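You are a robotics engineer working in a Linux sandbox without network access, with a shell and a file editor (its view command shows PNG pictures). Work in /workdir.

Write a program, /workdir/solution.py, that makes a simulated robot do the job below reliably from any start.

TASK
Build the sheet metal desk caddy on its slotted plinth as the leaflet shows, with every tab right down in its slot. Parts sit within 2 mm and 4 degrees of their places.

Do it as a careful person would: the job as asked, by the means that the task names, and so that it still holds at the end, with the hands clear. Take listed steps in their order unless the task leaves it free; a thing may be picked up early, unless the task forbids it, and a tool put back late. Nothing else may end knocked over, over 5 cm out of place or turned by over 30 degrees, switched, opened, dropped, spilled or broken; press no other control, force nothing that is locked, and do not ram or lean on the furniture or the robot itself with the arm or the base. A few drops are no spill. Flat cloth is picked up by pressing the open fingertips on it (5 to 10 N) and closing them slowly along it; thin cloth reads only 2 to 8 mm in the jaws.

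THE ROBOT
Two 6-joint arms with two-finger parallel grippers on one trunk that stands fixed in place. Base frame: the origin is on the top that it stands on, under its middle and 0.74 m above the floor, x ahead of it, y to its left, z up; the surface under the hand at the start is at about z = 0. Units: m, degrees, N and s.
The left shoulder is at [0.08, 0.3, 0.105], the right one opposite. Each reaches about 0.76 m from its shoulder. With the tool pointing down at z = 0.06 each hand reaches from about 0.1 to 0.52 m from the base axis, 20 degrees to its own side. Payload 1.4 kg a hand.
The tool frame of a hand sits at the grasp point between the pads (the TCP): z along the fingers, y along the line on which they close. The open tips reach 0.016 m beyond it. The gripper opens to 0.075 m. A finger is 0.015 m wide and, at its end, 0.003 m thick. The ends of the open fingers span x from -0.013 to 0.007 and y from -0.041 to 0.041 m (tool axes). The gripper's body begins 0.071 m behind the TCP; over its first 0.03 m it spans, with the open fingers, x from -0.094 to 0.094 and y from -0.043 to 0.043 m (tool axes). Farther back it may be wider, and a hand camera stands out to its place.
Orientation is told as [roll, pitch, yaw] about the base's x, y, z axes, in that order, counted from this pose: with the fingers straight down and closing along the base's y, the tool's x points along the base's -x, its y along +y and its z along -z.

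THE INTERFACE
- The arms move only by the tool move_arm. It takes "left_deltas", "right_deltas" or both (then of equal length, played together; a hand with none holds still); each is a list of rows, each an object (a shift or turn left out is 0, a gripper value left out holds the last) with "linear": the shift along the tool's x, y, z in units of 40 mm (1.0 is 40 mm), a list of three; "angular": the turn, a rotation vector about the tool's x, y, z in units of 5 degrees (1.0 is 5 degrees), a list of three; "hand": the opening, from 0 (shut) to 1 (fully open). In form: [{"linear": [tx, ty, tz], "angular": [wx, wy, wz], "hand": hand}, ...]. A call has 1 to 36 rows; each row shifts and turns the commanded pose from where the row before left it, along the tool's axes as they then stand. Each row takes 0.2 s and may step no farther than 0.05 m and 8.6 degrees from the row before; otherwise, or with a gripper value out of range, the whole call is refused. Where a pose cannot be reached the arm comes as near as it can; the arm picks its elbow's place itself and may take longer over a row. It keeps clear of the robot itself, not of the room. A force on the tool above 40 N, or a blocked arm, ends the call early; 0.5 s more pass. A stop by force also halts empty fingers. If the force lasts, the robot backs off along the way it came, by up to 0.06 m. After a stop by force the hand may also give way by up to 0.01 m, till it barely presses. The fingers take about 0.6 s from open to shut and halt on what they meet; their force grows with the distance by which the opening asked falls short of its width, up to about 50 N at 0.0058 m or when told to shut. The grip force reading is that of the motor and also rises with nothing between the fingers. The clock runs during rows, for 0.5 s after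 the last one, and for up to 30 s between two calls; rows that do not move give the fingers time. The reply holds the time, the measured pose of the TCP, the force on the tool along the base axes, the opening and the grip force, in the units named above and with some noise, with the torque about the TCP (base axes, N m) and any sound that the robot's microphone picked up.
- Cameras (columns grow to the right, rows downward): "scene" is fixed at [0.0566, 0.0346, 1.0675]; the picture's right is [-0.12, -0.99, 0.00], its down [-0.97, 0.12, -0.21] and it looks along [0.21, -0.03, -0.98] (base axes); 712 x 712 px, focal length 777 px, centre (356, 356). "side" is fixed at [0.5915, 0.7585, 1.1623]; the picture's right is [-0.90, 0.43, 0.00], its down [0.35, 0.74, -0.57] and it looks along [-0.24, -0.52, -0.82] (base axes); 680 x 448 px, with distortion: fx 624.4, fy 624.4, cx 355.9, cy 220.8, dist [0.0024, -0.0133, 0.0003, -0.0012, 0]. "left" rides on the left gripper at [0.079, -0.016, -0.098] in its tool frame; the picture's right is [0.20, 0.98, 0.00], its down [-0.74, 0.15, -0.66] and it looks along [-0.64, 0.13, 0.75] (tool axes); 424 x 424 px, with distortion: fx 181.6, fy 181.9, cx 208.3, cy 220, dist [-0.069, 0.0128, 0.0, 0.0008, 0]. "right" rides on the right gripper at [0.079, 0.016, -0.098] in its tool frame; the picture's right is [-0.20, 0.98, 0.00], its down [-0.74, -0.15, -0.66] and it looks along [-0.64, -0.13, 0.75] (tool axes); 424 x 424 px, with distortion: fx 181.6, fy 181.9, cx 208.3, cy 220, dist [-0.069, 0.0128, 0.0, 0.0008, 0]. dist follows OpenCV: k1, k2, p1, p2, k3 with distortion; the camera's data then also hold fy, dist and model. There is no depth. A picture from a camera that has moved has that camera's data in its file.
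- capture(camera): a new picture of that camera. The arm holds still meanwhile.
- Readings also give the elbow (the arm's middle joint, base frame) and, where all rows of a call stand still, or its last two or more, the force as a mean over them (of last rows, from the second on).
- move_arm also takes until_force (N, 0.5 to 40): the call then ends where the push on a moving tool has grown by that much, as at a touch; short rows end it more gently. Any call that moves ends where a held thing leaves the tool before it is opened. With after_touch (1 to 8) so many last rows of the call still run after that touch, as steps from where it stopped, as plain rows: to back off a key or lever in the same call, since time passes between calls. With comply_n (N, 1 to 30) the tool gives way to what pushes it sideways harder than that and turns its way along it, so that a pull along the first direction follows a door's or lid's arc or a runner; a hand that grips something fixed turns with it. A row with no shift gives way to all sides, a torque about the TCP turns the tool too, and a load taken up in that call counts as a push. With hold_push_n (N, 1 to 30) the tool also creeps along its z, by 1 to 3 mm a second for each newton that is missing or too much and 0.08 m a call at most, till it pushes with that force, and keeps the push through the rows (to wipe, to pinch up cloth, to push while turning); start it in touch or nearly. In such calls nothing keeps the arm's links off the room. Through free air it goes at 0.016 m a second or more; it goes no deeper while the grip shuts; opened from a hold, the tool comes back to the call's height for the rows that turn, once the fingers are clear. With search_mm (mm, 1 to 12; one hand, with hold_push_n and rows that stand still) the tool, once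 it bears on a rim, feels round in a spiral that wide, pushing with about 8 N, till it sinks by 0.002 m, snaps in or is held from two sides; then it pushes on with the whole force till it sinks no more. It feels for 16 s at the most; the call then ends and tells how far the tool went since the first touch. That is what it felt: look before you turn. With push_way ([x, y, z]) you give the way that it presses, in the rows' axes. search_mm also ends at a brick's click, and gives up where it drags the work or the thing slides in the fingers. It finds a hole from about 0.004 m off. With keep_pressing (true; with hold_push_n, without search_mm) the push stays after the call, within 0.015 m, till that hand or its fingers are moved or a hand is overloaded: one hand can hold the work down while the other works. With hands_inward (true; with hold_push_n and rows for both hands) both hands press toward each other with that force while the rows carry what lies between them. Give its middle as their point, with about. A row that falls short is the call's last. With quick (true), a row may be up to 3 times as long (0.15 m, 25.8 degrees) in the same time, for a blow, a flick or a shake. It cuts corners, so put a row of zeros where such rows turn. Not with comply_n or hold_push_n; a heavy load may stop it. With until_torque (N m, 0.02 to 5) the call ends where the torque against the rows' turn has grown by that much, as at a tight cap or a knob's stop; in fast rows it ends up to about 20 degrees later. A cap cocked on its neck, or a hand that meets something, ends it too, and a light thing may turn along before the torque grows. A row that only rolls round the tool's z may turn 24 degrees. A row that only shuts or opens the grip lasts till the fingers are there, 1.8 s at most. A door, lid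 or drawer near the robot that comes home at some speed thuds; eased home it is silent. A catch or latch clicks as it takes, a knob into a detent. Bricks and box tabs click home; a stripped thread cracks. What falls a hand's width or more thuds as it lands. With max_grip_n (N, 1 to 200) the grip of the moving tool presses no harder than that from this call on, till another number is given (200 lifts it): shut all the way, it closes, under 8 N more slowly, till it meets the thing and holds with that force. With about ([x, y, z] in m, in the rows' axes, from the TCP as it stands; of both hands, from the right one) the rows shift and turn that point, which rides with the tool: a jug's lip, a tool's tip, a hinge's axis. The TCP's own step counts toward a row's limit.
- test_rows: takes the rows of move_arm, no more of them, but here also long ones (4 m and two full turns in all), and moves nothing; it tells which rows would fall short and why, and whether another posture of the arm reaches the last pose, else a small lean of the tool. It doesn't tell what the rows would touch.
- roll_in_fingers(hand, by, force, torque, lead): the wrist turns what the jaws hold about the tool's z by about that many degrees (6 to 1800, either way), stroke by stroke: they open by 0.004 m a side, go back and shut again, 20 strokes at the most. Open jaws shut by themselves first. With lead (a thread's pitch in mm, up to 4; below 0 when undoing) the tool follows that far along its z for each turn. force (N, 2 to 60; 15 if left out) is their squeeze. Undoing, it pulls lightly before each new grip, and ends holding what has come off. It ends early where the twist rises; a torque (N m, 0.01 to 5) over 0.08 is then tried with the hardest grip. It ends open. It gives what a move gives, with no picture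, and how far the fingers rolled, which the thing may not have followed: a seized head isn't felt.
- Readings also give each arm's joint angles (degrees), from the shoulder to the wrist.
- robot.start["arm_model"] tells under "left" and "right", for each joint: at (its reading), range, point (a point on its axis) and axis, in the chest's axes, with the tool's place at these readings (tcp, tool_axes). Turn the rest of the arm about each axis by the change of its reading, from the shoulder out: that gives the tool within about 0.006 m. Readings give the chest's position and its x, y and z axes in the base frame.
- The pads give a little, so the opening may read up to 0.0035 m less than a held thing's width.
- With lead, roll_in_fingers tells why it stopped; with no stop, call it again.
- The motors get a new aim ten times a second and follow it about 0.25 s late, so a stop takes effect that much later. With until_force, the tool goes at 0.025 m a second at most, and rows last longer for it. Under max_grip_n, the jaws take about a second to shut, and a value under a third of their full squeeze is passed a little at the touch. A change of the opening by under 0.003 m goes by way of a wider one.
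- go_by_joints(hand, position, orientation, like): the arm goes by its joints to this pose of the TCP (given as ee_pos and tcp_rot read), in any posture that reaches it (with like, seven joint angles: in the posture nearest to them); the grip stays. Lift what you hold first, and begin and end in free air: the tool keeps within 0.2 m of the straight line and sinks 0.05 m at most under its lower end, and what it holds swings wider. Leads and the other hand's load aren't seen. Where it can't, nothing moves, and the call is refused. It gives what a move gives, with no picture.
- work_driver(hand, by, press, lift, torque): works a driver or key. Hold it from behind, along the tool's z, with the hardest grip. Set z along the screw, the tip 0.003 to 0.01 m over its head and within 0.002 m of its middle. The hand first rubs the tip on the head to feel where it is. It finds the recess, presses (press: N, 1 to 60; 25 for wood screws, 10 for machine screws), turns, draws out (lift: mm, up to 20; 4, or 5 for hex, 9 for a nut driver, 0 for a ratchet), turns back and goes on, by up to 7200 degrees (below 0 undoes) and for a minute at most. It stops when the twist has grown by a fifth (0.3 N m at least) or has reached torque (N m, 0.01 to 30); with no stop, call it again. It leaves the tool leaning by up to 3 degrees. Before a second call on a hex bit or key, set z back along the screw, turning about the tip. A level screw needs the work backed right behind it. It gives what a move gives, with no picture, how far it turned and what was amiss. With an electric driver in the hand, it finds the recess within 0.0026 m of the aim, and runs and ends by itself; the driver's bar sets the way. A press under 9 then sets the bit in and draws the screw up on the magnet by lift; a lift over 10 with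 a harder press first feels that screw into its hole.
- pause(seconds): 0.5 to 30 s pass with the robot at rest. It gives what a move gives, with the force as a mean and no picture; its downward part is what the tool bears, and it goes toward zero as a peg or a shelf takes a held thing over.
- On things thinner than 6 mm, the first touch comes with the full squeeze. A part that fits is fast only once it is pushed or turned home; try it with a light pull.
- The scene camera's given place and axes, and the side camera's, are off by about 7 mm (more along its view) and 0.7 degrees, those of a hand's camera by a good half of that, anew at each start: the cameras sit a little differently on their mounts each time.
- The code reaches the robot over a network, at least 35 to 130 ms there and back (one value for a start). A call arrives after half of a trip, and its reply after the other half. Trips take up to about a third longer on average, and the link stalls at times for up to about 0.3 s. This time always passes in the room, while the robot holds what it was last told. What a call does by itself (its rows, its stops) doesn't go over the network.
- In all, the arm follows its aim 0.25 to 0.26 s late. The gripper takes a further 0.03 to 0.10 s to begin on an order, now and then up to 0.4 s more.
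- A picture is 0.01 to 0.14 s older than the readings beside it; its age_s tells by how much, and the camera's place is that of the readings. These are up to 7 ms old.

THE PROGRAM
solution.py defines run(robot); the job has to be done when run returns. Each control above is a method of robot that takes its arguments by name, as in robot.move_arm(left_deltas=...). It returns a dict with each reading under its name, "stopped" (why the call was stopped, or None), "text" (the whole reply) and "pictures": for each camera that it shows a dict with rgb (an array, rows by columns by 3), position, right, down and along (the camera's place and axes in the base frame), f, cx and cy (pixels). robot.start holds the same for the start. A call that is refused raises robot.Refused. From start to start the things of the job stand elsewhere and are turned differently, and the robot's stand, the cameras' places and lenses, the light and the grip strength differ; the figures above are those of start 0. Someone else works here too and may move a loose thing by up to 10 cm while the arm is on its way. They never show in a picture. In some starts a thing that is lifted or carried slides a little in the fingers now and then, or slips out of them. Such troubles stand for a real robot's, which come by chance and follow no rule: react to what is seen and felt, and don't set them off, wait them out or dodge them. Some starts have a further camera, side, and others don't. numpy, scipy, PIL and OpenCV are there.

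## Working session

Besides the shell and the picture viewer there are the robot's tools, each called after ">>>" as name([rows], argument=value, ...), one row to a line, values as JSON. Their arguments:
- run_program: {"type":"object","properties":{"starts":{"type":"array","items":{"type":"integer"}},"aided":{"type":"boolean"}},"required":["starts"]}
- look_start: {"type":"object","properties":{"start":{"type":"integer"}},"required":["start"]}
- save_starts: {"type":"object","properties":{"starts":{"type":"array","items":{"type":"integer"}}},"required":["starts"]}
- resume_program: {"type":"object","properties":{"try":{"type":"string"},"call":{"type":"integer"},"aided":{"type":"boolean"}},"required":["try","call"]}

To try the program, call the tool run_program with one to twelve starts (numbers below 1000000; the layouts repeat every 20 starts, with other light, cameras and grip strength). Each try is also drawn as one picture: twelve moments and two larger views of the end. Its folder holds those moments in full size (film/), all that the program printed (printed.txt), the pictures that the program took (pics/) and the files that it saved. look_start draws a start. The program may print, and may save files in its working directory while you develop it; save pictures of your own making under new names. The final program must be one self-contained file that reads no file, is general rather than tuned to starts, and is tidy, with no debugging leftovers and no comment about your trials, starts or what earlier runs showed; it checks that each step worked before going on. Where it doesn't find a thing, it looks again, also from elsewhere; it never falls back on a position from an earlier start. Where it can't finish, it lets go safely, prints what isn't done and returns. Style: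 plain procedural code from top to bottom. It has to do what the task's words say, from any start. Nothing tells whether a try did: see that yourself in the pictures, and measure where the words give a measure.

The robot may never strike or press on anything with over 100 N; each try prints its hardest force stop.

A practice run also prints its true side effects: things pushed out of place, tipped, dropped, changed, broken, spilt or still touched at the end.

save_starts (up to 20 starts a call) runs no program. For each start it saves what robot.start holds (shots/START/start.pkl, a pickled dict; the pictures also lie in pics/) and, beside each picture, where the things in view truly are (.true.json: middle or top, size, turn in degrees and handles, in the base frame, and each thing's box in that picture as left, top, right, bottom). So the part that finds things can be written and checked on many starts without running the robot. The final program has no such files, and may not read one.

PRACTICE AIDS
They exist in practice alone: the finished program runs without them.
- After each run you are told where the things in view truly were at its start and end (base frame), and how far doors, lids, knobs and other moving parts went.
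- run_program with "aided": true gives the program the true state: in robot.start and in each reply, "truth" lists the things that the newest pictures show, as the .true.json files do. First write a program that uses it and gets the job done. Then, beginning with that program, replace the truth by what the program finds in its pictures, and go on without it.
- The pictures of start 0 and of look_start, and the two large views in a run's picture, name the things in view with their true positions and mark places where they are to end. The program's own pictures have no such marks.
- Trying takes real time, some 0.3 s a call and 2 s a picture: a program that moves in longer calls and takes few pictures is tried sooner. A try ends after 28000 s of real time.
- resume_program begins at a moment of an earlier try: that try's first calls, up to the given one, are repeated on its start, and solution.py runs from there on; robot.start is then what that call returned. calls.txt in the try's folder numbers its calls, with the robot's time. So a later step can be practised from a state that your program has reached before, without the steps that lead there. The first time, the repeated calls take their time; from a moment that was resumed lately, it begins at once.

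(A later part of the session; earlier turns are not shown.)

```bash
cd /workdir && cat src/c_fit.py src/d_find.py
```

```text
# ---------------------------------------------------------------- fitting edges in a picture

def make_view(picture):
    """A picture as brightness and two colour channels, with its lens and its given pose."""
    rgb = picture["rgb"].astype(np.float32)
    grey = cv2.blur(rgb, (5, 5)).reshape(-1, 3)[::7]
    plain = (np.ptp(grey, axis=1) < 0.3 * grey.max(1)) & (grey.max(1) > 50) & (grey.max(1) < 235)
    cast = np.ones(3)
    if plain.sum() > 100:
        # The table, the coolest grey in sight, counts as neutral.
        grey = grey[plain]
        warmth = grey[:, 0] / grey[:, 2]
        low, high = np.percentile(warmth, (15, 45))
        cast = grey[(warmth >= low) & (warmth <= high)].mean(0)
        cast /= cast.mean()
    rgb = rgb / cast.astype(np.float32)
    luma = rgb @ np.array([0.299, 0.587, 0.114], np.float32)
    axes = np.stack([picture["right"], picture["down"], picture["along"]], 1)
    return dict(image=np.dstack([luma, 0.564 * (rgb[..., 2] - luma), 0.713 * (rgb[..., 0] - luma)]),
                focus=np.array([picture["f"], picture.get("fy", picture["f"])]),
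                centre=np.array([picture["cx"], picture["cy"]]),
                dist=np.array(picture.get("dist", np.zeros(5)), float),
                pose=frame(Rotation.from_matrix(axes).as_matrix(), picture["position"]))


def project(view, points):
    """Pixels of points given in the camera's frame."""
    depth = np.maximum(points[..., 2], 5 * MM)
    x, y = np.clip(points[..., 0] / depth, -4, 4), np.clip(points[..., 1] / depth, -4, 4)
    k1, k2, p1, p2, k3 = view["dist"]
    r2 = x * x + y * y
    capped = np.minimum(r2, 3.5)
    radial = 1 + capped * (k1 + capped * (k2 + capped * k3))
    return view["centre"] + view["focus"] * np.stack([x * radial + 2 * p1 * x * y + p2 * (r2 + 2 * x * x),
                                                      y * radial + 2 * p2 * x * y + p1 * (r2 + 2 * y * y)], -1)


def rays(view, pixels):
    """Directions, in the camera's frame, of pixels."""
    K = np.array([[view["focus"][0], 0, view["centre"][0]], [0, view["focus"][1], view["centre"][1]], [0, 0, 1]])
    flat = cv2.undistortPoints(np.asarray(pixels, float).reshape(-1, 1, 2), K, view["dist"])[:, 0]
    return np.c_[flat, np.ones(len(flat))]


def in_picture(view, pixels, border=3):
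    height, width = view["image"].shape[:2]
    return ((pixels > border) & (pixels < np.array([width, height]) - 1 - border)).all(-1)


def visible_edges(view, model, T, screens):
    """The model's edge points that show at pose T (camera's frame), screens being solids in the way.

    Gives points, tangents and outward directions in the model's frame, the edges' kinds,
    and which of them have the background behind them.
    """
    eye = inv(T)[:3, 3]
    edges = [model["edges"]]
    for centre, sx, sy in model["bends"]:
        sight = unit((centre - eye) * [1, 1, 0])
        for n in (np.cross(sight, [0, 0, 1]), -np.cross(sight, [0, 0, 1])):
            if n[0] * sx > 0 and n[1] * sy > 0:
                foot = centre / MM + BEND * n
                edges.append(np.array(edge(foot + [0, 0, 1], foot + [0, 0, model["height"] / MM - 1],
                                           unit(n - sight), unit(n + sight))))
    edges = np.concatenate(edges)
    sight = unit(eye - edges[:, :3])
    facing1, facing2 = (edges[:, 6:9] * sight).sum(1), (edges[:, 9:12] * sight).sum(1)
    seen = apply(T, edges[:, :3])
    keep = (np.maximum(facing1, facing2) > 0.02) & in_picture(view, project(view, seen)) & (seen[:, 2] > 0.02)
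    edges, sight, outline = edges[keep], sight[keep], (np.minimum(facing1, facing2) < 0.02)[keep]
    points, tangents, out = edges[:, :3], edges[:, 3:6], unit(edges[:, 6:9] + edges[:, 9:12])
    across = unit(np.cross(tangents, sight))
    across *= np.sign((across * np.where(edges[:, 12:] > 0, edges[:, 9:12], out)).sum(1) + 1e-9)[:, None]
    keep = ~ray_hits(eye, points + 0.3 * MM * out, model["planes"])
    keep &= ~ray_hits(eye, points, screens @ T, end=0.985, grow=1.2 * MM)
    pixel = norm(eye - points)[:, None] / view["focus"][0]
    outline &= ~ray_hits(eye, points + 1.5 * pixel * across, model["planes"], end=3.0)
    return points[keep], tangents[keep], across[keep], edges[keep, 12], outline[keep]


def paint_of(model):
    return np.array([np.cos(model["hue"] * DEG), np.sin(model["hue"] * DEG)])


def strongest(response, offsets, reach):
    """For each profile, the offset and strength of the peak that is strong and near."""
    middle = response[:, 1:-1]
    peaks = (middle >= response[:, :-2]) & (middle > response[:, 2:]) & (np.abs(offsets[1:-1]) <= reach)
    best = np.argmax(np.where(peaks, middle, 0) * np.exp(-(offsets[1:-1] / reach) ** 2), axis=1)
    rows = np.arange(len(best))
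    a, b, c = response[rows, best], response[rows, best + 1], response[rows, best + 2]
    fine = 0.25 * (a - c) / np.minimum(a - 2 * b + c, -1e-6)
    return offsets[best + 1] + np.clip(fine, -0.25, 0.25), np.where(peaks[rows, best], np.maximum(b, 0), 0)


def measure_edges(view, model, T, seen, reach):
    """How far each edge point lies from its edge in the picture.

    Gives rows of (how the pixel moves with the model's six-vector, offset in pixels, weight).
    """
    points, tangents, across, kinds, outline = seen
    base = project(view, apply(T, points))
    motion = np.stack([(project(view, apply(T, points + 1e-5 * e)) - base) / 1e-5 for e in np.eye(3)], -1)
    along = unit(np.einsum("nij,nj->ni", motion, tangents))
    normal = along[:, ::-1] * [1, -1]
    normal *= np.sign(np.einsum("ni,nij,nj->n", normal, motion, across))[:, None]
    slope = np.einsum("ni,nij->nj", normal, motion)
    jacobian = np.c_[slope, np.cross(points, slope)]
    steps = np.arange(-np.ceil(reach) - 2, np.ceil(reach) + 2.1, 0.5)
    profile = sum(cv2.remap(view["image"], (base[:, None] + steps[:, None] * normal[:, None] + s * along[:, None])
                            .astype(np.float32), None, cv2.INTER_CUBIC, borderMode=cv2.BORDER_REPLICATE)
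                  for s in (-0.7, 0, 0.7)) / 3
    offsets = steps[2:-2]
    luma = (profile[:, 3:-1, 0] - profile[:, 1:-3, 0]) * 0.7 + (profile[:, 4:, 0] - profile[:, :-4, 0]) * 0.15
    offset, strength = strongest(np.where(kinds[:, None] > 0, -luma, np.abs(luma)), offsets, reach)
    weight = np.clip((strength - 2) / 10, 0, 1)
    if model["hue"] is None:
        return np.c_[jacobian, offset, weight]
    paint = profile[..., 1:] @ paint_of(model)
    paint_offset, paint_strength = strongest(paint[:, :-4] - paint[:, 4:], offsets, reach + 0.5)
    paint_weight = np.clip((paint_strength - 2) / 6, 0, 1) * outline
    coarse = reach > 2.5
    return np.r_[np.c_[jacobian, offset, weight * (0.1 if coarse else 1)],
                 np.c_[jacobian, paint_offset, paint_weight * (1 if coarse else 0.3)]]


def carry(rows, T):
    """Edge rows of a member at pose T within a body, as rows of that body."""
    slope = rows[:, :3] @ T[:3, :3].T
    return np.c_[slope, rows[:, 3:6] @ T[:3, :3].T + np.cross(T[:3, 3], slope), rows[:, 6:]]


def spread(mm, degrees):
    """The information matrix of a pose that is known within these bounds."""
    return np.diag(1 / np.r_[np.ones(3) * mm * MM, np.ones(3) * degrees * DEG] ** 2)


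def fit_body(view, members, guess, known, screens, reaches=(6, 4, 2.5, 1.5, 1.2), start=None):
    """Fits a rigid body of (model, pose in the body) members to a picture.

    guess is its pose in the camera's frame and known the information that this guess holds.
    Gives the pose, the information after the fit, and the share and number of edge points matched.
    """
    T = guess if start is None else start
    solids = [model["planes"] @ inv(place) for model, place in members]
    info, share, count = known, 0.0, 0
    for step, reach in enumerate(reaches):
        if step == 0 or step == len(reaches) - 2 or reach > 3:
            seen = [visible_edges(view, model, T @ place,
                                  np.concatenate([screens] + [s @ inv(T) for j, s in enumerate(solids) if j != i]))
                    for i, (model, place) in enumerate(members)]
        rows = [carry(measure_edges(view, model, T @ place, s, reach), place)
                for (model, place), s in zip(members, seen) if len(s[0])]
        if not rows:
            return dict(pose=T, info=known, share=0.0, count=0)
        hits = np.concatenate([((np.abs(r[:, 6]) < 0.9) & (r[:, 7] > 0.05)).reshape(-1, len(s[0])).any(0)
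                               for r, s in zip(rows, [s for s in seen if len(s[0])])])
        share, count = hits.mean(), int(hits.sum())
        rows = np.concatenate(rows)
        jacobian, offset, weight = rows[:, :6], rows[:, 6], rows[:, 7]
        drift, move = untwist(inv(guess) @ T), np.zeros(6)
        for scale in (reach, reach / 2, reach / 3, reach / 3):
            robust = weight / (1 + ((offset - jacobian @ move) / scale) ** 2) ** 2 / (0.4 + 0.15 * reach) ** 2
            info = known + (jacobian * robust[:, None]).T @ jacobian
            move = np.linalg.solve(info, jacobian.T @ (robust * offset) - known @ drift)
        T = T @ twist(move)
    return dict(pose=T, info=info, share=share, count=count)


# ---------------------------------------------------------------- finding things in a picture

def on_level(view, pixels, height):
    """Where the rays of pixels meet a level plane."""
    eye, directions = view["pose"][:3, 3], rays(view, pixels) @ view["pose"][:3, :3].T
    return eye + directions * ((height - eye[2]) / np.minimum(directions[:, 2], -0.02))[:, None]


def find_mount(view, nominal, opening):
    """A hand camera's pose in its tool's frame, from where its fingers show."""
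    model, guess = [(finger_model(opening), SAME)], inv(nominal)
    fits = [fit_body(view, model, guess, spread(5, 0.3), NO_SOLIDS, (6, 3, 1.5, 1.2), shift(x, y, z) @ guess)
            for x, y, z in itertools.product((-6 * MM, 0, 6 * MM), (-6 * MM, 0, 6 * MM), (-4 * MM, 4 * MM))]
    best = max(fits, key=lambda fit: fit["count"])
    return inv(best["pose"]), best["share"]


def slot_marks(view):
    """Pixels, and places at the plinth's height, of dark marks that have a slot's size."""
    luma = cv2.GaussianBlur(view["image"][..., 0], (0, 0), 0.6)
    size = 2 * int(2 + 2.5 * MM * view["focus"][0] / max(view["pose"][2, 3], 0.08)) + 1
    ground = cv2.morphologyEx(luma, cv2.MORPH_CLOSE, np.ones((size, size), np.uint8))
    dark = (luma < 0.8 * ground) & (ground > 0.75 * np.median(luma))
    count, labels, stats, centres = cv2.connectedComponentsWithStats(dark.astype(np.uint8))
    marks = []
    for i in range(1, count):
        x, y, width, height, area = stats[i]
        if 3 <= area <= 600:
            rows, columns = np.nonzero(labels[y:y + height, x:x + width] == i)
            points = on_level(view, np.c_[columns + x, rows + y], PLINTH_TOP)[:, :2]
            short, long = np.sqrt(12 * np.maximum(np.linalg.eigvalsh(np.cov(points.T)), 0))
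            if 7 * MM < long < 20 * MM and short < 0.65 * long:
                marks.append([*centres[i], *points.mean(0)])
    return np.array(marks).reshape(-1, 4)


def plinth_guesses(view):
    """Poses of the plinth, in the camera's frame, under which many dark marks are its slots."""
    marks = slot_marks(view)
    if len(marks) < 5:
        return []
    centres = MODEL[PLINTH]["slots"].mean(1)
    slots, spots = centres[:, 0] + 1j * centres[:, 1], marks[:, 2] + 1j * marks[:, 3]
    gaps = np.abs(spots[:, None] - spots)
    i, j = np.nonzero(np.triu((gaps > 0.025) & (gaps < 0.08)))
    pick = np.random.default_rng(0).permutation(len(i))[:600]
    i, j = i[pick], j[pick]
    a, b = np.nonzero(~np.eye(len(slots), dtype=bool))
    ratio = (spots[j] - spots[i])[:, None] / (slots[b] - slots[a])
    pair, match = np.nonzero(np.abs(np.abs(ratio) - 1) < 0.08)
    spin = ratio[pair, match]
    origin = spots[i[pair]] - spin * slots[a[match]]
    grid = np.full((1000, 1000), 255, np.uint8)

    def cells(z):
        return (np.clip(z.real / 0.002 + 400, 0, 999).astype(int), np.clip(z.imag / 0.002 + 500, 0, 999).astype(int))

    grid[cells(spots)] = 0
    nearness = np.exp(-(cv2.distanceTransform(grid, cv2.DIST_L2, 3) / 2.0) ** 2)
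    scores = nearness[cells(origin[:, None] + spin[:, None] * slots)].sum(1)
    guesses, taken = [], []
    for k in np.argsort(-scores)[:60]:
        if scores[k] < 3.5 or len(guesses) == 5:
            break
        if any(abs(origin[k] - origin[m]) < 0.008 and abs(spin[k] - spin[m]) < 0.15 for m in taken):
            continue
        taken.append(k)
        rough = inv(view["pose"]) @ shift(origin[k].real, origin[k].imag, PLINTH_TOP) @ turn(2, np.angle(spin[k]))

        def misses(v):
            offsets = project(view, apply(rough @ twist(v), centres))[:, None] - marks[:, :2]
            nearest = offsets[np.arange(len(centres)), norm(offsets).argmin(1)]
            return np.r_[nearest.ravel(), v[:3] / 0.02, v[3:] / 0.06]

        v = np.zeros(6)
        for tolerance in (0.004 * view["focus"][0] / norm(rough[:3, 3]), 1.0):
            v = least_squares(misses, v, loss="cauchy", f_scale=tolerance, x_scale="jac", max_nfev=15).x
        guesses.append(rough @ twist(v))
    return guesses


def find_plinth(view):
    """The bare plinth's fit in a picture, or None."""
    fits = [fit_body(view, [(MODEL[PLINTH], SAME)], guess, spread(10, 3), NO_SOLIDS, (2, 1.5, 1.2))
            for guess in plinth_guesses(view)]
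    fits = [fit for fit in fits if fit["count"] >= 70 and tilt_of(view["pose"] @ fit["pose"]) < 15 * DEG]
    return max(fits, key=lambda fit: fit["count"], default=None)


def paint_map(view, hue):
    """How much each pixel shows of the paint of that hue; no hue stands for the pale cream one."""
    image = cv2.GaussianBlur(view["image"], (0, 0), 0.7)
    tint = (image[..., 1] + 1j * image[..., 2]) / (image[..., 0] + 15)
    if hue is None:
        warmth = (tint * np.exp(-143j * DEG)).real
        vivid = cv2.dilate((np.abs(tint) > 0.11).astype(np.uint8), np.ones((5, 5), np.uint8))
        lit = np.clip(image[..., 0] / np.median(image[..., 0]) * 3 - 1.3, 0, 1)
        return (np.clip((warmth - 0.006) / 0.022, 0, 1) * lit * (1 - vivid)).astype(np.float32)
    tint = tint * np.exp(-1j * hue * DEG)
    return np.clip((tint.real - 2 * np.abs(tint.imag) - 0.04) / 0.14, 0, 1).astype(np.float32)


def shade(view, solids, balls=()):
    """The pixels that these solids (corners) and balls (centre and radius) cover."""
    mask = np.zeros(view["image"].shape[:2], np.uint8)
    to_camera = inv(view["pose"])
    steps = np.linspace(0, 1, 5)[:, None, None, None]
    outlines = [(c[:, None] + steps * (c - c[:, None])).reshape(-1, 3) for c in solids]
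    outlines += [ball[:3] + ball[3] * unit(np.array(list(itertools.product((-1, 0, 1), repeat=3)), float))
                 for ball in balls]
    for outline in outlines:
        points = apply(to_camera, outline)
        points = points[points[:, 2] > 0.25 * norm(points)]
        if len(points) > 2:
            cv2.fillConvexPoly(mask, cv2.convexHull(project(view, points).round().astype(np.int32)), 1)
    return cv2.dilate(mask, np.ones((5, 5), np.uint8)) > 0


def find_leaflet(view, hidden):
    """The pose of the large cream sheet, or None."""
    luma = view["image"][..., 0]
    cream = (cv2.blur(paint_map(view, None), (5, 5)) > 0.6) & (luma > 0.9 * np.median(luma))
    votes = np.where(hidden, 0, cv2.morphologyEx(cream.astype(np.float32), cv2.MORPH_CLOSE, np.ones((15, 15))) - 0.45)
    votes = cv2.blur(votes, (5, 5))
    across, up = np.meshgrid(np.linspace(-0.205, 0.205, 21), np.linspace(0.005, 0.295, 15))
    sheet = apply(LEAFLET_FACE, np.c_[0 * up.ravel(), across.ravel(), up.ravel()])
    best = np.array([0.5, 0.0, 0.0])
    for step, counts in (((0.02, 0.03, 10 * DEG), (11, 14, 3)), ((0.004, 0.005, 1.5 * DEG), (5, 6, 5))):
        trials = best + np.array(list(itertools.product(*(range(-n, n + 1) for n in counts)))) * step
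        poses = turn(2, trials[:, 2])
        poses[:, :2, 3] = trials[:, :2]
        pixels = project(view, apply(inv(view["pose"]) @ poses, sheet)).astype(np.float32)
        scores = cv2.remap(votes, pixels, None, cv2.INTER_LINEAR).mean(1)
        best = trials[scores.argmax()]
    return poses[scores.argmax()] if scores.max() > 0.05 else None


def match_outline(view, model, paint, shown, spot, rests, yaws):
    """The resting pose near a spot whose outline covers the paint best, and how well it does."""
    eye = view["pose"][:3, 3]
    ahead = unit(spot + [0, 0, model["height"] / 2] - eye)
    right = unit(np.cross(ahead, [0.01, 1, 0]))
    axes, focus, half = np.c_[right, np.cross(ahead, right), ahead], norm(spot - eye) / (1.8 * MM), 56
    grid = np.dstack([*(np.meshgrid(*[np.arange(-half, half + 1) / focus] * 2)), np.ones((2 * half + 1,) * 2)])
    pixels = project(view, grid @ axes.T @ view["pose"][:3, :3]).astype(np.float32)
    paint, shown = (cv2.GaussianBlur(cv2.remap(m, pixels, None, cv2.INTER_LINEAR), (0, 0), 0.7) for m in (paint, shown))
    best = (0.0, None)
    for rest, yaw in itertools.product(rests, yaws):
        pose = shift(*spot) @ turn(2, yaw) @ rest
        corners = (apply(pose, model["blocks"]) - eye) @ axes
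        corners = corners[..., :2] / np.maximum(corners[..., 2:], 0.02) * focus
        low = np.floor(corners.min((0, 1))) - 5
        size = np.ceil(corners.max((0, 1)) - low).astype(int) + 6
        if size.max() > 2 * half:
            continue
        outline = np.zeros(2 * size[::-1], np.uint8)
        for corner in ((corners - low) * 32 + 8).astype(np.int32):
            cv2.fillConvexPoly(outline, cv2.convexHull(corner), 1, shift=4)
        outline = cv2.GaussianBlur(cv2.resize(outline.astype(np.float32), size, interpolation=cv2.INTER_AREA), (0, 0), 0.9)
        around = cv2.dilate((outline > 0.2).astype(np.float32), np.ones((7, 7), np.uint8))
        due = 0.8 * cv2.matchTemplate(shown, outline ** 2, cv2.TM_CCORR) + 0.2 * (outline ** 2).sum()
        found = np.maximum(cv2.matchTemplate(paint ** 2, around, cv2.TM_CCORR), 0.1 * due)
        _, score, _, place = cv2.minMaxLoc(cv2.matchTemplate(paint, outline, cv2.TM_CCORR) / np.sqrt(due * found))
        if score > best[0]:
            ray = axes @ np.r_[(np.array(place) - half - low) / focus, 1]
            best = (score, rest, yaw, np.r_[(eye + ray * ((ahead * norm(spot + [0, 0, model["height"] / 2] - eye))[2]
                                                          / min(ray[2], -0.05)))[:2], spot[2]])
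    return best


def resting(pose, mm, degrees, height_mm, tilt_degrees):
    """The information matrix of a thing at rest whose place, turn, height and tilt are known so well."""
    R = np.kron(np.eye(2), pose[:3, :3])
    return R.T @ spread(np.array([mm, mm, height_mm]), np.array([tilt_degrees, tilt_degrees, degrees])) @ R


def looks_right(view, name, T, hidden):
    """Whether enough of a part at pose T (camera's frame) shows, and in its own paint."""
    points = apply(T, MODEL[name]["cloud"])
    pixels, heights = project(view, points), apply(view["pose"], points)[:, 2]
    columns, rows = np.clip(pixels.round().astype(int), 0, np.array(hidden.shape[::-1]) - 1).T
    shown = in_picture(view, pixels) & ~hidden[rows, columns]
    if shown.mean() < 0.45:
        return False
    image = view["image"]
    if DESIGN[name]["hue"] is None:
        top = shown & (heights > heights.max() - 3 * MM)
        around = image[max(rows.min() - 15, 0):rows.max() + 15, max(columns.min() - 15, 0):columns.max() + 15, 0]
        bright = cv2.dilate(image[..., 0], np.ones((3, 3), np.uint8))[rows[top], columns[top]]
        return top.sum() > 5 and np.percentile(bright, 30) > 1.25 * np.percentile(around, 40)
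    tint = image[rows[shown], columns[shown], 1:] @ [1, 1j]
    tint = tint[np.abs(wrap(np.angle(tint) - DESIGN[name]["hue"] * DEG)) < 35 * DEG].sum()
    misses = {other: abs(wrap(np.angle(tint) - design["hue"] * DEG)) for other, design in DESIGN.items() if design["hue"]}
    return min(misses, key=misses.get) == name


def find_part(view, name, hidden, screens, rests, level=0.0):
    """Looks all over a picture for a part that rests in one of these ways; gives its fit or None."""
    model, eye = MODEL[name], view["pose"][:3, 3]
    shown = 1 - hidden.astype(np.float32)
    paint = paint_map(view, model["hue"]) * shown
    count, labels, stats, centres = cv2.connectedComponentsWithStats(
        cv2.dilate((paint > 0.45).astype(np.uint8), np.ones((3, 3), np.uint8)))
    spots = on_level(view, centres, level + model["height"] / 2)
    distance = norm(spots - eye)
    areas = stats[:, 4] * (distance / view["focus"][0] / MM) ** 2
    likely = [i for i in np.argsort(np.abs(np.log(areas / 2000))) if i and 250 < areas[i] < 25000 and stats[i, 4] > 30
              and -0.1 < spots[i, 0] < 0.72 and abs(spots[i, 1]) < 0.68 and eye[2] > 0.45 * distance[i]]
    fits = []
    for i in likely[:5]:
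        score, *match = match_outline(view, model, paint, shown, np.r_[spots[i, :2], level], rests,
                                      np.arange(0, 360 / (model["turns"] if len(rests) == 1 else 1), 12) * DEG)
        if score < 0.6:
            continue
        rest, yaw, spot = match
        score, *match = match_outline(view, model, paint, shown, spot, [rest], yaw + np.arange(-9, 10, 3) * DEG)
        if score < 0.7:
            continue
        pose = shift(*match[2]) @ turn(2, match[1]) @ rest
        fit = fit_body(view, [(model, SAME)], inv(view["pose"]) @ pose, resting(pose, 6, 6, 3, 1), screens,
                       (3, 2, 1.5, 1.2))
        if fit["share"] > 0.45 and looks_right(view, name, fit["pose"], hidden):
            fits.append(dict(fit, score=score, rest=rest))
    return max(fits, key=lambda fit: fit["score"] + fit["share"], default=None)
```

```bash
cd /workdir && cat src/e_room.py src/f_plan.py
```

```text
# ---------------------------------------------------------------- keeping clear of things

def reachable(arm, q, margin=3 * DEG):
    """Whether true joint angles (..., 6) lie within the arm's ranges, away from its weak postures."""
    asked = q - arm["offsets"]
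    return (((asked > LOW + margin) & (asked < HIGH - margin)).all(-1) & (asked[..., 2] > -62 * DEG + margin)
            & (np.abs(asked[..., 4]) < 68 * DEG - margin) & (np.abs(asked[..., 0]) < 135 * DEG))


def leaned_out(arm, T, margin=3 * DEG):
    """Joint angles for each tool pose (n, 4, 4), the tool leaning outward as far as the wrist needs it."""
    bearing = turn(2, np.arctan2(T[:, 1, 3] - arm["base"][1], T[:, 0, 3] - arm["base"][0]))
    poses = bearing @ turn(1, -np.arange(0, 50, 2.0)[:, None] * DEG) @ inv(bearing) @ T
    poses[..., :3, 3] = T[:, :3, 3]
    q = joints_for(arm["base"], poses)
    fine = reachable(arm, q, margin)
    return np.where(fine.any(0)[:, None], q[fine.argmax(0), np.arange(len(T))], np.nan)


def raised(T, rises):
    poses = np.repeat(T[None], len(rises), 0)
    poses[:, 2, 3] += rises
    return poses


def hand_solids(opening):
    return np.concatenate([fingers(opening), HAND_BODY])


def surroundings(job, hand, without=()):
    """What an arm has to keep clear of: balls (centre and radius), solids and the walls' places."""
    balls = [np.c_[apply(pose, MODEL[name]["cloud"]),
                   np.full(len(MODEL[name]["cloud"]), 1 * MM if name in job["placed"] or name == PLINTH else 4 * MM)]
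             for name, pose in job["pose"].items() if name not in without]
    solids = list(FITTINGS)
    if PLINTH in job["pose"]:
        solids.append(apply(job["pose"][PLINTH], MODEL[PLINTH]["hull"]))
    if job["leaflet"] is not None:
        solids += list(apply(job["leaflet"], LEAFLET))
        rim = np.concatenate([np.linspace(LEAFLET[0][a], LEAFLET[0][b], 30) for a, b in ((0, 1), (1, 3), (2, 3))])
        balls.append(np.c_[apply(job["leaflet"], rim), np.zeros(len(rim))])
    other = job["right" if hand == "left" else "left"]
    q = other["q"]
    balls.append(np.c_[arm_balls(other["base"], q)] + [0, 0, 0, 0.01])
    corners = apply(tool_at(other["base"], q), hand_solids(FULL_OPENING).reshape(-1, 3))
    balls.append(np.c_[corners, np.full(len(corners), 0.025)])
    balls.append(np.array([[0, 0, z, 0.03] for z in np.arange(0.1, 0.6, 0.025)]))
    # While a part's place is unknown it may stand anywhere. No wall stands right next to a part.
    unknown = any(name not in job["pose"] and name not in without for name in DESIGN)
    return dict(balls=np.concatenate(balls), planes=planes_of(np.array(solids)), sides=job["sides"],
                floor=0.1 if unknown else 0.0)


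def outside(planes, points):
    """How far points (n, 3) lie outside the nearest of these solids."""
    flat = planes.transpose(1, 0, 2).reshape(-1, 4)
    return (flat[:, :3] @ points.T + flat[:, 3:]).reshape(6, len(planes), len(points)).max(0).min(0)


def ball_gaps(poses, planes, balls):
    """For each pose, how far solids given in its frame are from the balls (p, 4) or (n, p, 4), up to 50 mm."""
    balls = np.broadcast_to(balls, (len(poses),) + balls.shape[-2:])
    local = (balls[..., :3] - poses[:, None, :3, 3]) @ poses[:, :3, :3]
    x, y, z, radius = *np.moveaxis(local, -1, 0), balls[..., 3]
    near = np.nonzero((np.abs(x) < 0.14 + radius) & (np.abs(y) < 0.12 + radius) & (np.abs(z + 0.04) < 0.2 + radius))
    gaps = np.full(len(poses), 0.05)
    np.minimum.at(gaps, near[0], outside(planes, local[near]) - radius[near])
    return gaps


def clearance(arm, q, opening, room, load=None):
    """The least gap to the room, for each of these postures (n, 6), of the arm and of a load's corners."""
    T = tool_at(arm["base"], q)
    solids = hand_solids(opening) if load is None else np.concatenate([hand_solids(opening), load[None]])
    planes = planes_of(solids)
    centres, radii = arm_balls(arm["base"], q)
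    own = np.concatenate([centres[:, :5], np.broadcast_to(radii[:5, None] - 14 * MM, (len(q), 5, 1))], -1)
    near = room["balls"][np.abs(room["balls"][:, :2] - T[:, :2, 3].mean(0)).max(1) < 0.28 + np.ptp(T[:, :2, 3], axis=0).max()]
    gaps = [ball_gaps(T, planes, near), ball_gaps(T, planes, own)]
    tall = room["balls"][room["balls"][:, 2] + room["balls"][:, 3] > centres[:, 2:, 2].min() - 0.09]
    gaps.append(((cdist(centres[:, 2:].reshape(-1, 3), tall[:, :3]) - tall[:, 3]).min(1).reshape(len(q), -1) - radii[2:]).min(1))
    points = np.concatenate([apply(T, solids.reshape(-1, 3)), centres[:, 3:]], 1)
    sizes = np.r_[np.zeros(8 * len(solids)), radii[3:]]
    walls = np.stack([points[..., 2] - room["floor"], 0.72 - points[..., 0], points[..., 0] + 0.25,
                      points[..., 1] - room["sides"][0], room["sides"][1] - points[..., 1]]).min(0)
    gaps.append((np.minimum(walls, outside(room["planes"], points.reshape(-1, 3)).reshape(walls.shape)) - sizes).min(1))
    return np.min(gaps, 0)


def lengths(arm, q):
    """How far the tool goes from each posture to the next, a turn counting as at a lever of 0.25 m."""
    T = tool_at(arm["base"], q)
    cosine = ((T[1:, :3, :3] * T[:-1, :3, :3]).sum((1, 2)) - 1) / 2
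    return np.maximum(norm(np.diff(T[:, :3, 3], axis=0)), 0.25 * np.arccos(np.clip(cosine, -1, 1)))


def filled(arm, route, pace):
    """A route's postures with others between them, no farther apart than pace."""
    path = [route[0]]
    for a, b in zip(route, route[1:]):
        count = int(np.ceil(8 * lengths(arm, np.linspace(a, b, 9)).max() / pace))
        path += list(np.linspace(a, b, max(count, 1) + 1)[1:])


def find_route(arm, start, goal, opening, room, load=None):
    """Postures that lead from start to goal through free air, or None."""
    rises = np.array([0.02, 0.04, 0.065, 0.09, 0.12, 0.16])
    climbs = []
    for q in (start, goal):
        steps = np.vstack([q, leaned_out(arm, raised(tool_at(arm["base"], q), rises))])
        climbs.append(steps[:np.r_[np.abs(np.diff(steps, axis=0)).max(1) < 1, False].argmin() + 1])
    routes = []
    for up, down in itertools.product(*({min(n, len(climb)) for n in (1, 3, 5, 7)} for climb in climbs)):
        a, b = climbs[0][up - 1], climbs[1][down - 1]
        vias = [[]]
        for posture in (PARK, PARK + np.array([0, 25, -25, 0, 0, 0]) * DEG):
            vias += [[np.r_[yaw, posture[1:5], roll] for yaw, roll in stops] for stops in (
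                [((a[0] + b[0]) / 2, (a[5] + b[5]) / 2)], [(a[0], a[5]), (b[0], b[5])],
                [(a[0], a[5]), (0, a[5]), (0, b[5]), (b[0], b[5])])]
        vias += [[np.r_[a[:5], b[5]]], [np.r_[b[:5], a[5]]], [np.r_[b[0], a[1:]]], [np.r_[a[0], b[1:]]]]
        routes += [np.array([*climbs[0][:up], *via, *climbs[1][:down][::-1]]) for via in vias]
    routes.sort(key=lambda route: (np.abs(np.diff(route, axis=0)) @ [1, 1, 1, 0.4, 0.4, 0.2]).sum())
    ends = clearance(arm, np.array([start, goal]), opening, room, load) - 1.5 * MM
    for roomy in (0.028, 0.012):
        for route in routes:
            for pace in (0.06, 0.012):
                path = filled(arm, route, pace)
                gone = np.r_[0, np.cumsum(lengths(arm, path))]
                need = np.minimum(np.minimum(ends[0] + 0.1 * gone, ends[1] + 0.1 * (gone[-1] - gone)), roomy)
                if (clearance(arm, path, opening, room, load) < need).any():
                    break
            else:
                return route[1:]
    return None


# ---------------------------------------------------------------- choosing grasps and places

LIFT = 20 * MM
HOVER = TAB + 3 * MM
SPARE = 8 * MM
LOOSE = 2.5 * MM


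@functools.cache
def grasps_of(name, fine):
    """Ways to hold a part: the tool's poses in its frame, the widths held and how awkward they are."""
    model = MODEL[name]
    w, d, h = model["size"]
    ex, ey, up = np.eye(3)
    shares = (-0.25, 0, 0.25) if fine else (0,)
    holds = [(share * length * along, n, width, 2 * abs(share))
             for n, width, along, length in ((ex, w, ey, d), (ey, d, ex, w)) for share in shares
             if width <= 50 and not (model["open"] and n[1])]
    for a, b, n in model["walls"]:
        for share in (-0.28, 0, 0.28) if norm(b - a) > 60 else shares:
            point = (a + b) / 2 + share * (b - a) - n
            holds.append((point, n, 2, 0.3 + norm(point) / 50))
    leans = np.array([-60, -45, -30, -15, 0, 15, 30, 45, 60] + [-37, -22, -7, 7, 22, 37] * fine)
    depth = min(12, h / 2 - 3)
    ways = [(lean, h - depth, 0) for lean in leans] + [(lean, h - 0.6 * depth, 0.6) for lean in leans if fine]
    ways += [(180 + lean, depth, 0) for lean in leans[:9]] + [(90, h / 2, 0), (-90, h / 2, 0)]
    own = np.c_[model["cloud"], np.full(len(model["cloud"]), 1 * MM)]
    poses, widths, costs = [], [], []
    for (point, n, width, cost), side, (lean, height, shallow) in itertools.product(holds, (1, -1), ways):
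        y = side * n
        z = -up * np.cos(lean * DEG) + np.cross(y, up) * np.sin(lean * DEG)
        pose = frame(np.c_[np.cross(y, z), y, z], (point + height * up - 7 * z) * MM)
        if min(ball_gaps(pose[None], planes_of(hand_solids(width * MM + 2 * gap)), own)[0]
               for gap in (LOOSE, SPARE)) > 2 * MM:
            poses.append(pose)
            widths.append(width * MM)
            costs.append(cost + shallow + (min(abs(wrap(lean, 180)), 50) / 45) ** 2)
    return dict(poses=np.array(poses), widths=np.array(widths), costs=np.array(costs))


def seats(job, name):
    """The poses in which a part sits in its slots."""
    model = MODEL[name]
    return job["pose"][PLINTH] @ model["seat"] @ turn(2, np.arange(model["turns"]) * 2 * np.pi / model["turns"])


def staging(job, name, seat):
    """The pose beside its neighbours from which a part slides in over its slots."""
    aside = job["pose"][PLINTH][:3, :2] @ DESIGN[name]["aside"] * MM
    return shift(aside[0], aside[1], LIFT + 2 * MM) @ seat


def way_out(arm, T, margin=3 * DEG):
    """Postures from a grasp up to where the fingertips are clear of the part."""
    return leaned_out(arm, raised(T, np.array([0, 0.01, LIFT, 0.028, 0.036])), margin)


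def strain(arm, q):
    """How near postures (..., 6) come to the ends of the joints' ranges."""
    asked = q - arm["offsets"]
    slack = np.minimum(asked - np.maximum(LOW, np.array([-180, -180, -62, -180, -68, -180]) * DEG), HIGH - asked)
    return np.exp(-slack / (5 * DEG)).sum(-1) + 0.5 * q[..., 4] ** 2


def access(job, hand, name, room, pose, grasp, width, seat, margin=3 * DEG):
    """How awkward it is to take or leave a part at a pose with a grasp: infinite where it can't be done."""
    arm, model = job[hand], MODEL[name]
    T = pose @ grasp
    exact = joints_for(arm["base"], raised(T, np.array([0, HOVER + 2 * MM if seat else 4 * MM])))
    out = way_out(arm, T, margin)
    if not reachable(arm, exact, margin).all() or np.isnan(out).any():
        return np.inf
    own = np.c_[apply(pose, model["cloud"]), np.full(len(model["cloud"]), 1 * MM)]
    opened = width + 2 * (LOOSE if seat else SPARE)
    gaps = [clearance(arm, out, opened, room if seat else dict(room, balls=np.r_[room["balls"], own])).min()]
    if gaps[0] < 1.5 * MM:
        return np.inf
    load = apply(inv(grasp), model["hull"])
    if seat:
        stage = leaned_out(arm, (staging(job, name, pose) @ grasp)[None], margin)
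        if np.isnan(stage).any():
            return np.inf
        gaps += [clearance(arm, np.r_[exact, stage], width, room).min(), clearance(arm, stage, width, room, load)[0]]
    else:
        gaps += [clearance(arm, out[:3], width, room).min(), clearance(arm, out[2:3], width, room, load)[0]]
    if min(gaps) < 1.5 * MM:
        return np.inf
    return strain(arm, exact).max() + 0.6 * np.exp(-(min(gaps) - 2 * MM) / (4 * MM))


def free_spots(job, name, rests):
    """Poses, for each of these ways to lie, in which the part could be put down on the bare table."""
    room = surroundings(job, "left", [name])
    places = np.array(list(itertools.product(np.arange(0.1, 0.5, 0.04), np.arange(-0.44, 0.45, 0.04), [0.0])))
    low = room["balls"][room["balls"][:, 2] < 0.11]
    gaps = np.minimum(cdist(places[:, :2], low[:, :2]).min(1), outside(room["planes"], places + [0, 0, 5 * MM]))
    spots, costs = [], []
    for rest in rests:
        slack = gaps - norm(apply(rest, MODEL[name]["hull"])[:, :2]).max()
        for place, gap in zip(places[slack > 0.02], slack[slack > 0.02]):
            spots += list(shift(*place) @ turn(2, np.arange(0, 360, 30) * DEG) @ rest)
            costs += [np.exp(-gap / 0.03)] * 12
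    return np.array(spots).reshape(-1, 4, 4), np.array(costs)


def rough_access(job, poses, grasps):
    """Like access, but by reach and the table alone, for each pose, hand and grasp."""
    costs = np.full((len(poses), 2, len(grasps["poses"])), np.inf)
    for g, (grasp, width) in enumerate(zip(grasps["poses"], grasps["widths"])):
        T = poses @ grasp
        lowest = (T[:, 2, :3] @ hand_solids(width + 2 * SPARE).reshape(-1, 3).T).min(1) + T[:, 2, 3]
        some = np.nonzero((lowest > 3 * MM) & (np.abs(T[:, 2, 1]) < 0.1))[0]
        for h, hand in enumerate(HANDS):
            q = joints_for(job[hand]["base"], T[some])
            fine = reachable(job[hand], q, 5 * DEG)
            costs[some[fine], h, g] = strain(job[hand], q[fine])
    return costs


def plan_part(job, name, fine, held=None):
    """The next step toward a part's seat, by way of the table where no one grasp takes it there.

    Gives the hand, the grasp, its width, where the part goes and whether that is its seat; or None.
    With held, that is (hand, grasp, width), only the place is chosen.
    """
    model, grasps = MODEL[name], grasps_of(name, fine)
    count, margin = len(grasps["poses"]), (3 if held is None else 1) * DEG
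    rooms = [surroundings(job, hand, [name]) for hand in HANDS]
    goals = seats(job, name)
    if held is None:
        first, here = grasps, job["pose"][name]
        taking = rough_access(job, here[None], grasps)[0]
        for h, g in np.argwhere(np.isfinite(taking)):
            taking[h, g] = access(job, HANDS[h], name, rooms[h], here, grasps["poses"][g], grasps["widths"][g], False)
            taking[h, g] += grasps["costs"][g] + 2 * job["failed"].count((name, HANDS[h], fine, g))
    else:
        first = dict(poses=held[1][None], widths=[held[2]], costs=np.zeros(1))
        taking = np.array([[0 if hand == held[0] else np.inf] for hand in HANDS])
    checked = {}

    def exact(poses, s, h, of, g, seat):
        key = (poses[s].tobytes(), h, of["poses"][g].tobytes())
        if key not in checked:
            checked[key] = access(job, HANDS[h], name, rooms[h], poses[s], of["poses"][g], of["widths"][g], seat,
                                  margin if of is first else 3 * DEG)
        return checked[key]

    def seating(of, allowed):
        costs = np.full((len(goals), 2, len(of["poses"])), np.inf)
        for (h, g), s in itertools.product(np.argwhere(allowed), range(len(goals))):
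            if of["poses"][g][2, 2] < -0.4:
                costs[s, h, g] = exact(goals, s, h, of, g, True) + of["costs"][g]
        return costs

    def step(h, g, pose, seat):
        return dict(hand=HANDS[h], index=g, grasp=first["poses"][g], width=first["widths"][g], pose=pose, seat=seat)

    direct = seating(first, np.isfinite(taking)) + taking
    if direct.min() < (6 if held is None else np.inf):
        s, h, g = np.unravel_index(direct.argmin(), direct.shape)
        return step(h, g, goals[s], True)
    final = seating(grasps, np.ones((2, count), bool)).min(0)
    for rests in (model["rests"][:1], model["rests"]):
        spots, crowding = free_spots(job, name, rests)
        reach = rough_access(job, spots, grasps)
        leaving = reach if held is None else rough_access(job, spots, first)
        for _ in range(400):
            to_go = final
            for _ in range(2 if len(rests) > 1 else 1):
                onward = (reach + to_go).min((1, 2)) + crowding + 3
                to_go = np.minimum(final, (reach + onward[:, None, None]).min(0) + grasps["costs"])
            onward = reach + to_go
            total = taking + leaving + (onward.min((1, 2)) + crowding + 3)[:, None, None]
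            if not total.size or not total.min() < direct.min():
                break
            s, h, g = np.unravel_index(total.argmin(), total.shape)
            h2, g2 = np.unravel_index(onward[s].argmin(), final.shape)
            now, then = exact(spots, s, h, first, g, False), exact(spots, s, h2, grasps, g2, False)
            if now <= leaving[s, h, g] and then <= reach[s, h2, g2]:
                return step(h, g, spots[s], False)
            leaving[s, h, g], reach[s, h2, g2] = now, then
    if np.isfinite(direct.min()):
        s, h, g = np.unravel_index(direct.argmin(), direct.shape)
        return step(h, g, goals[s], True)
    return None
```

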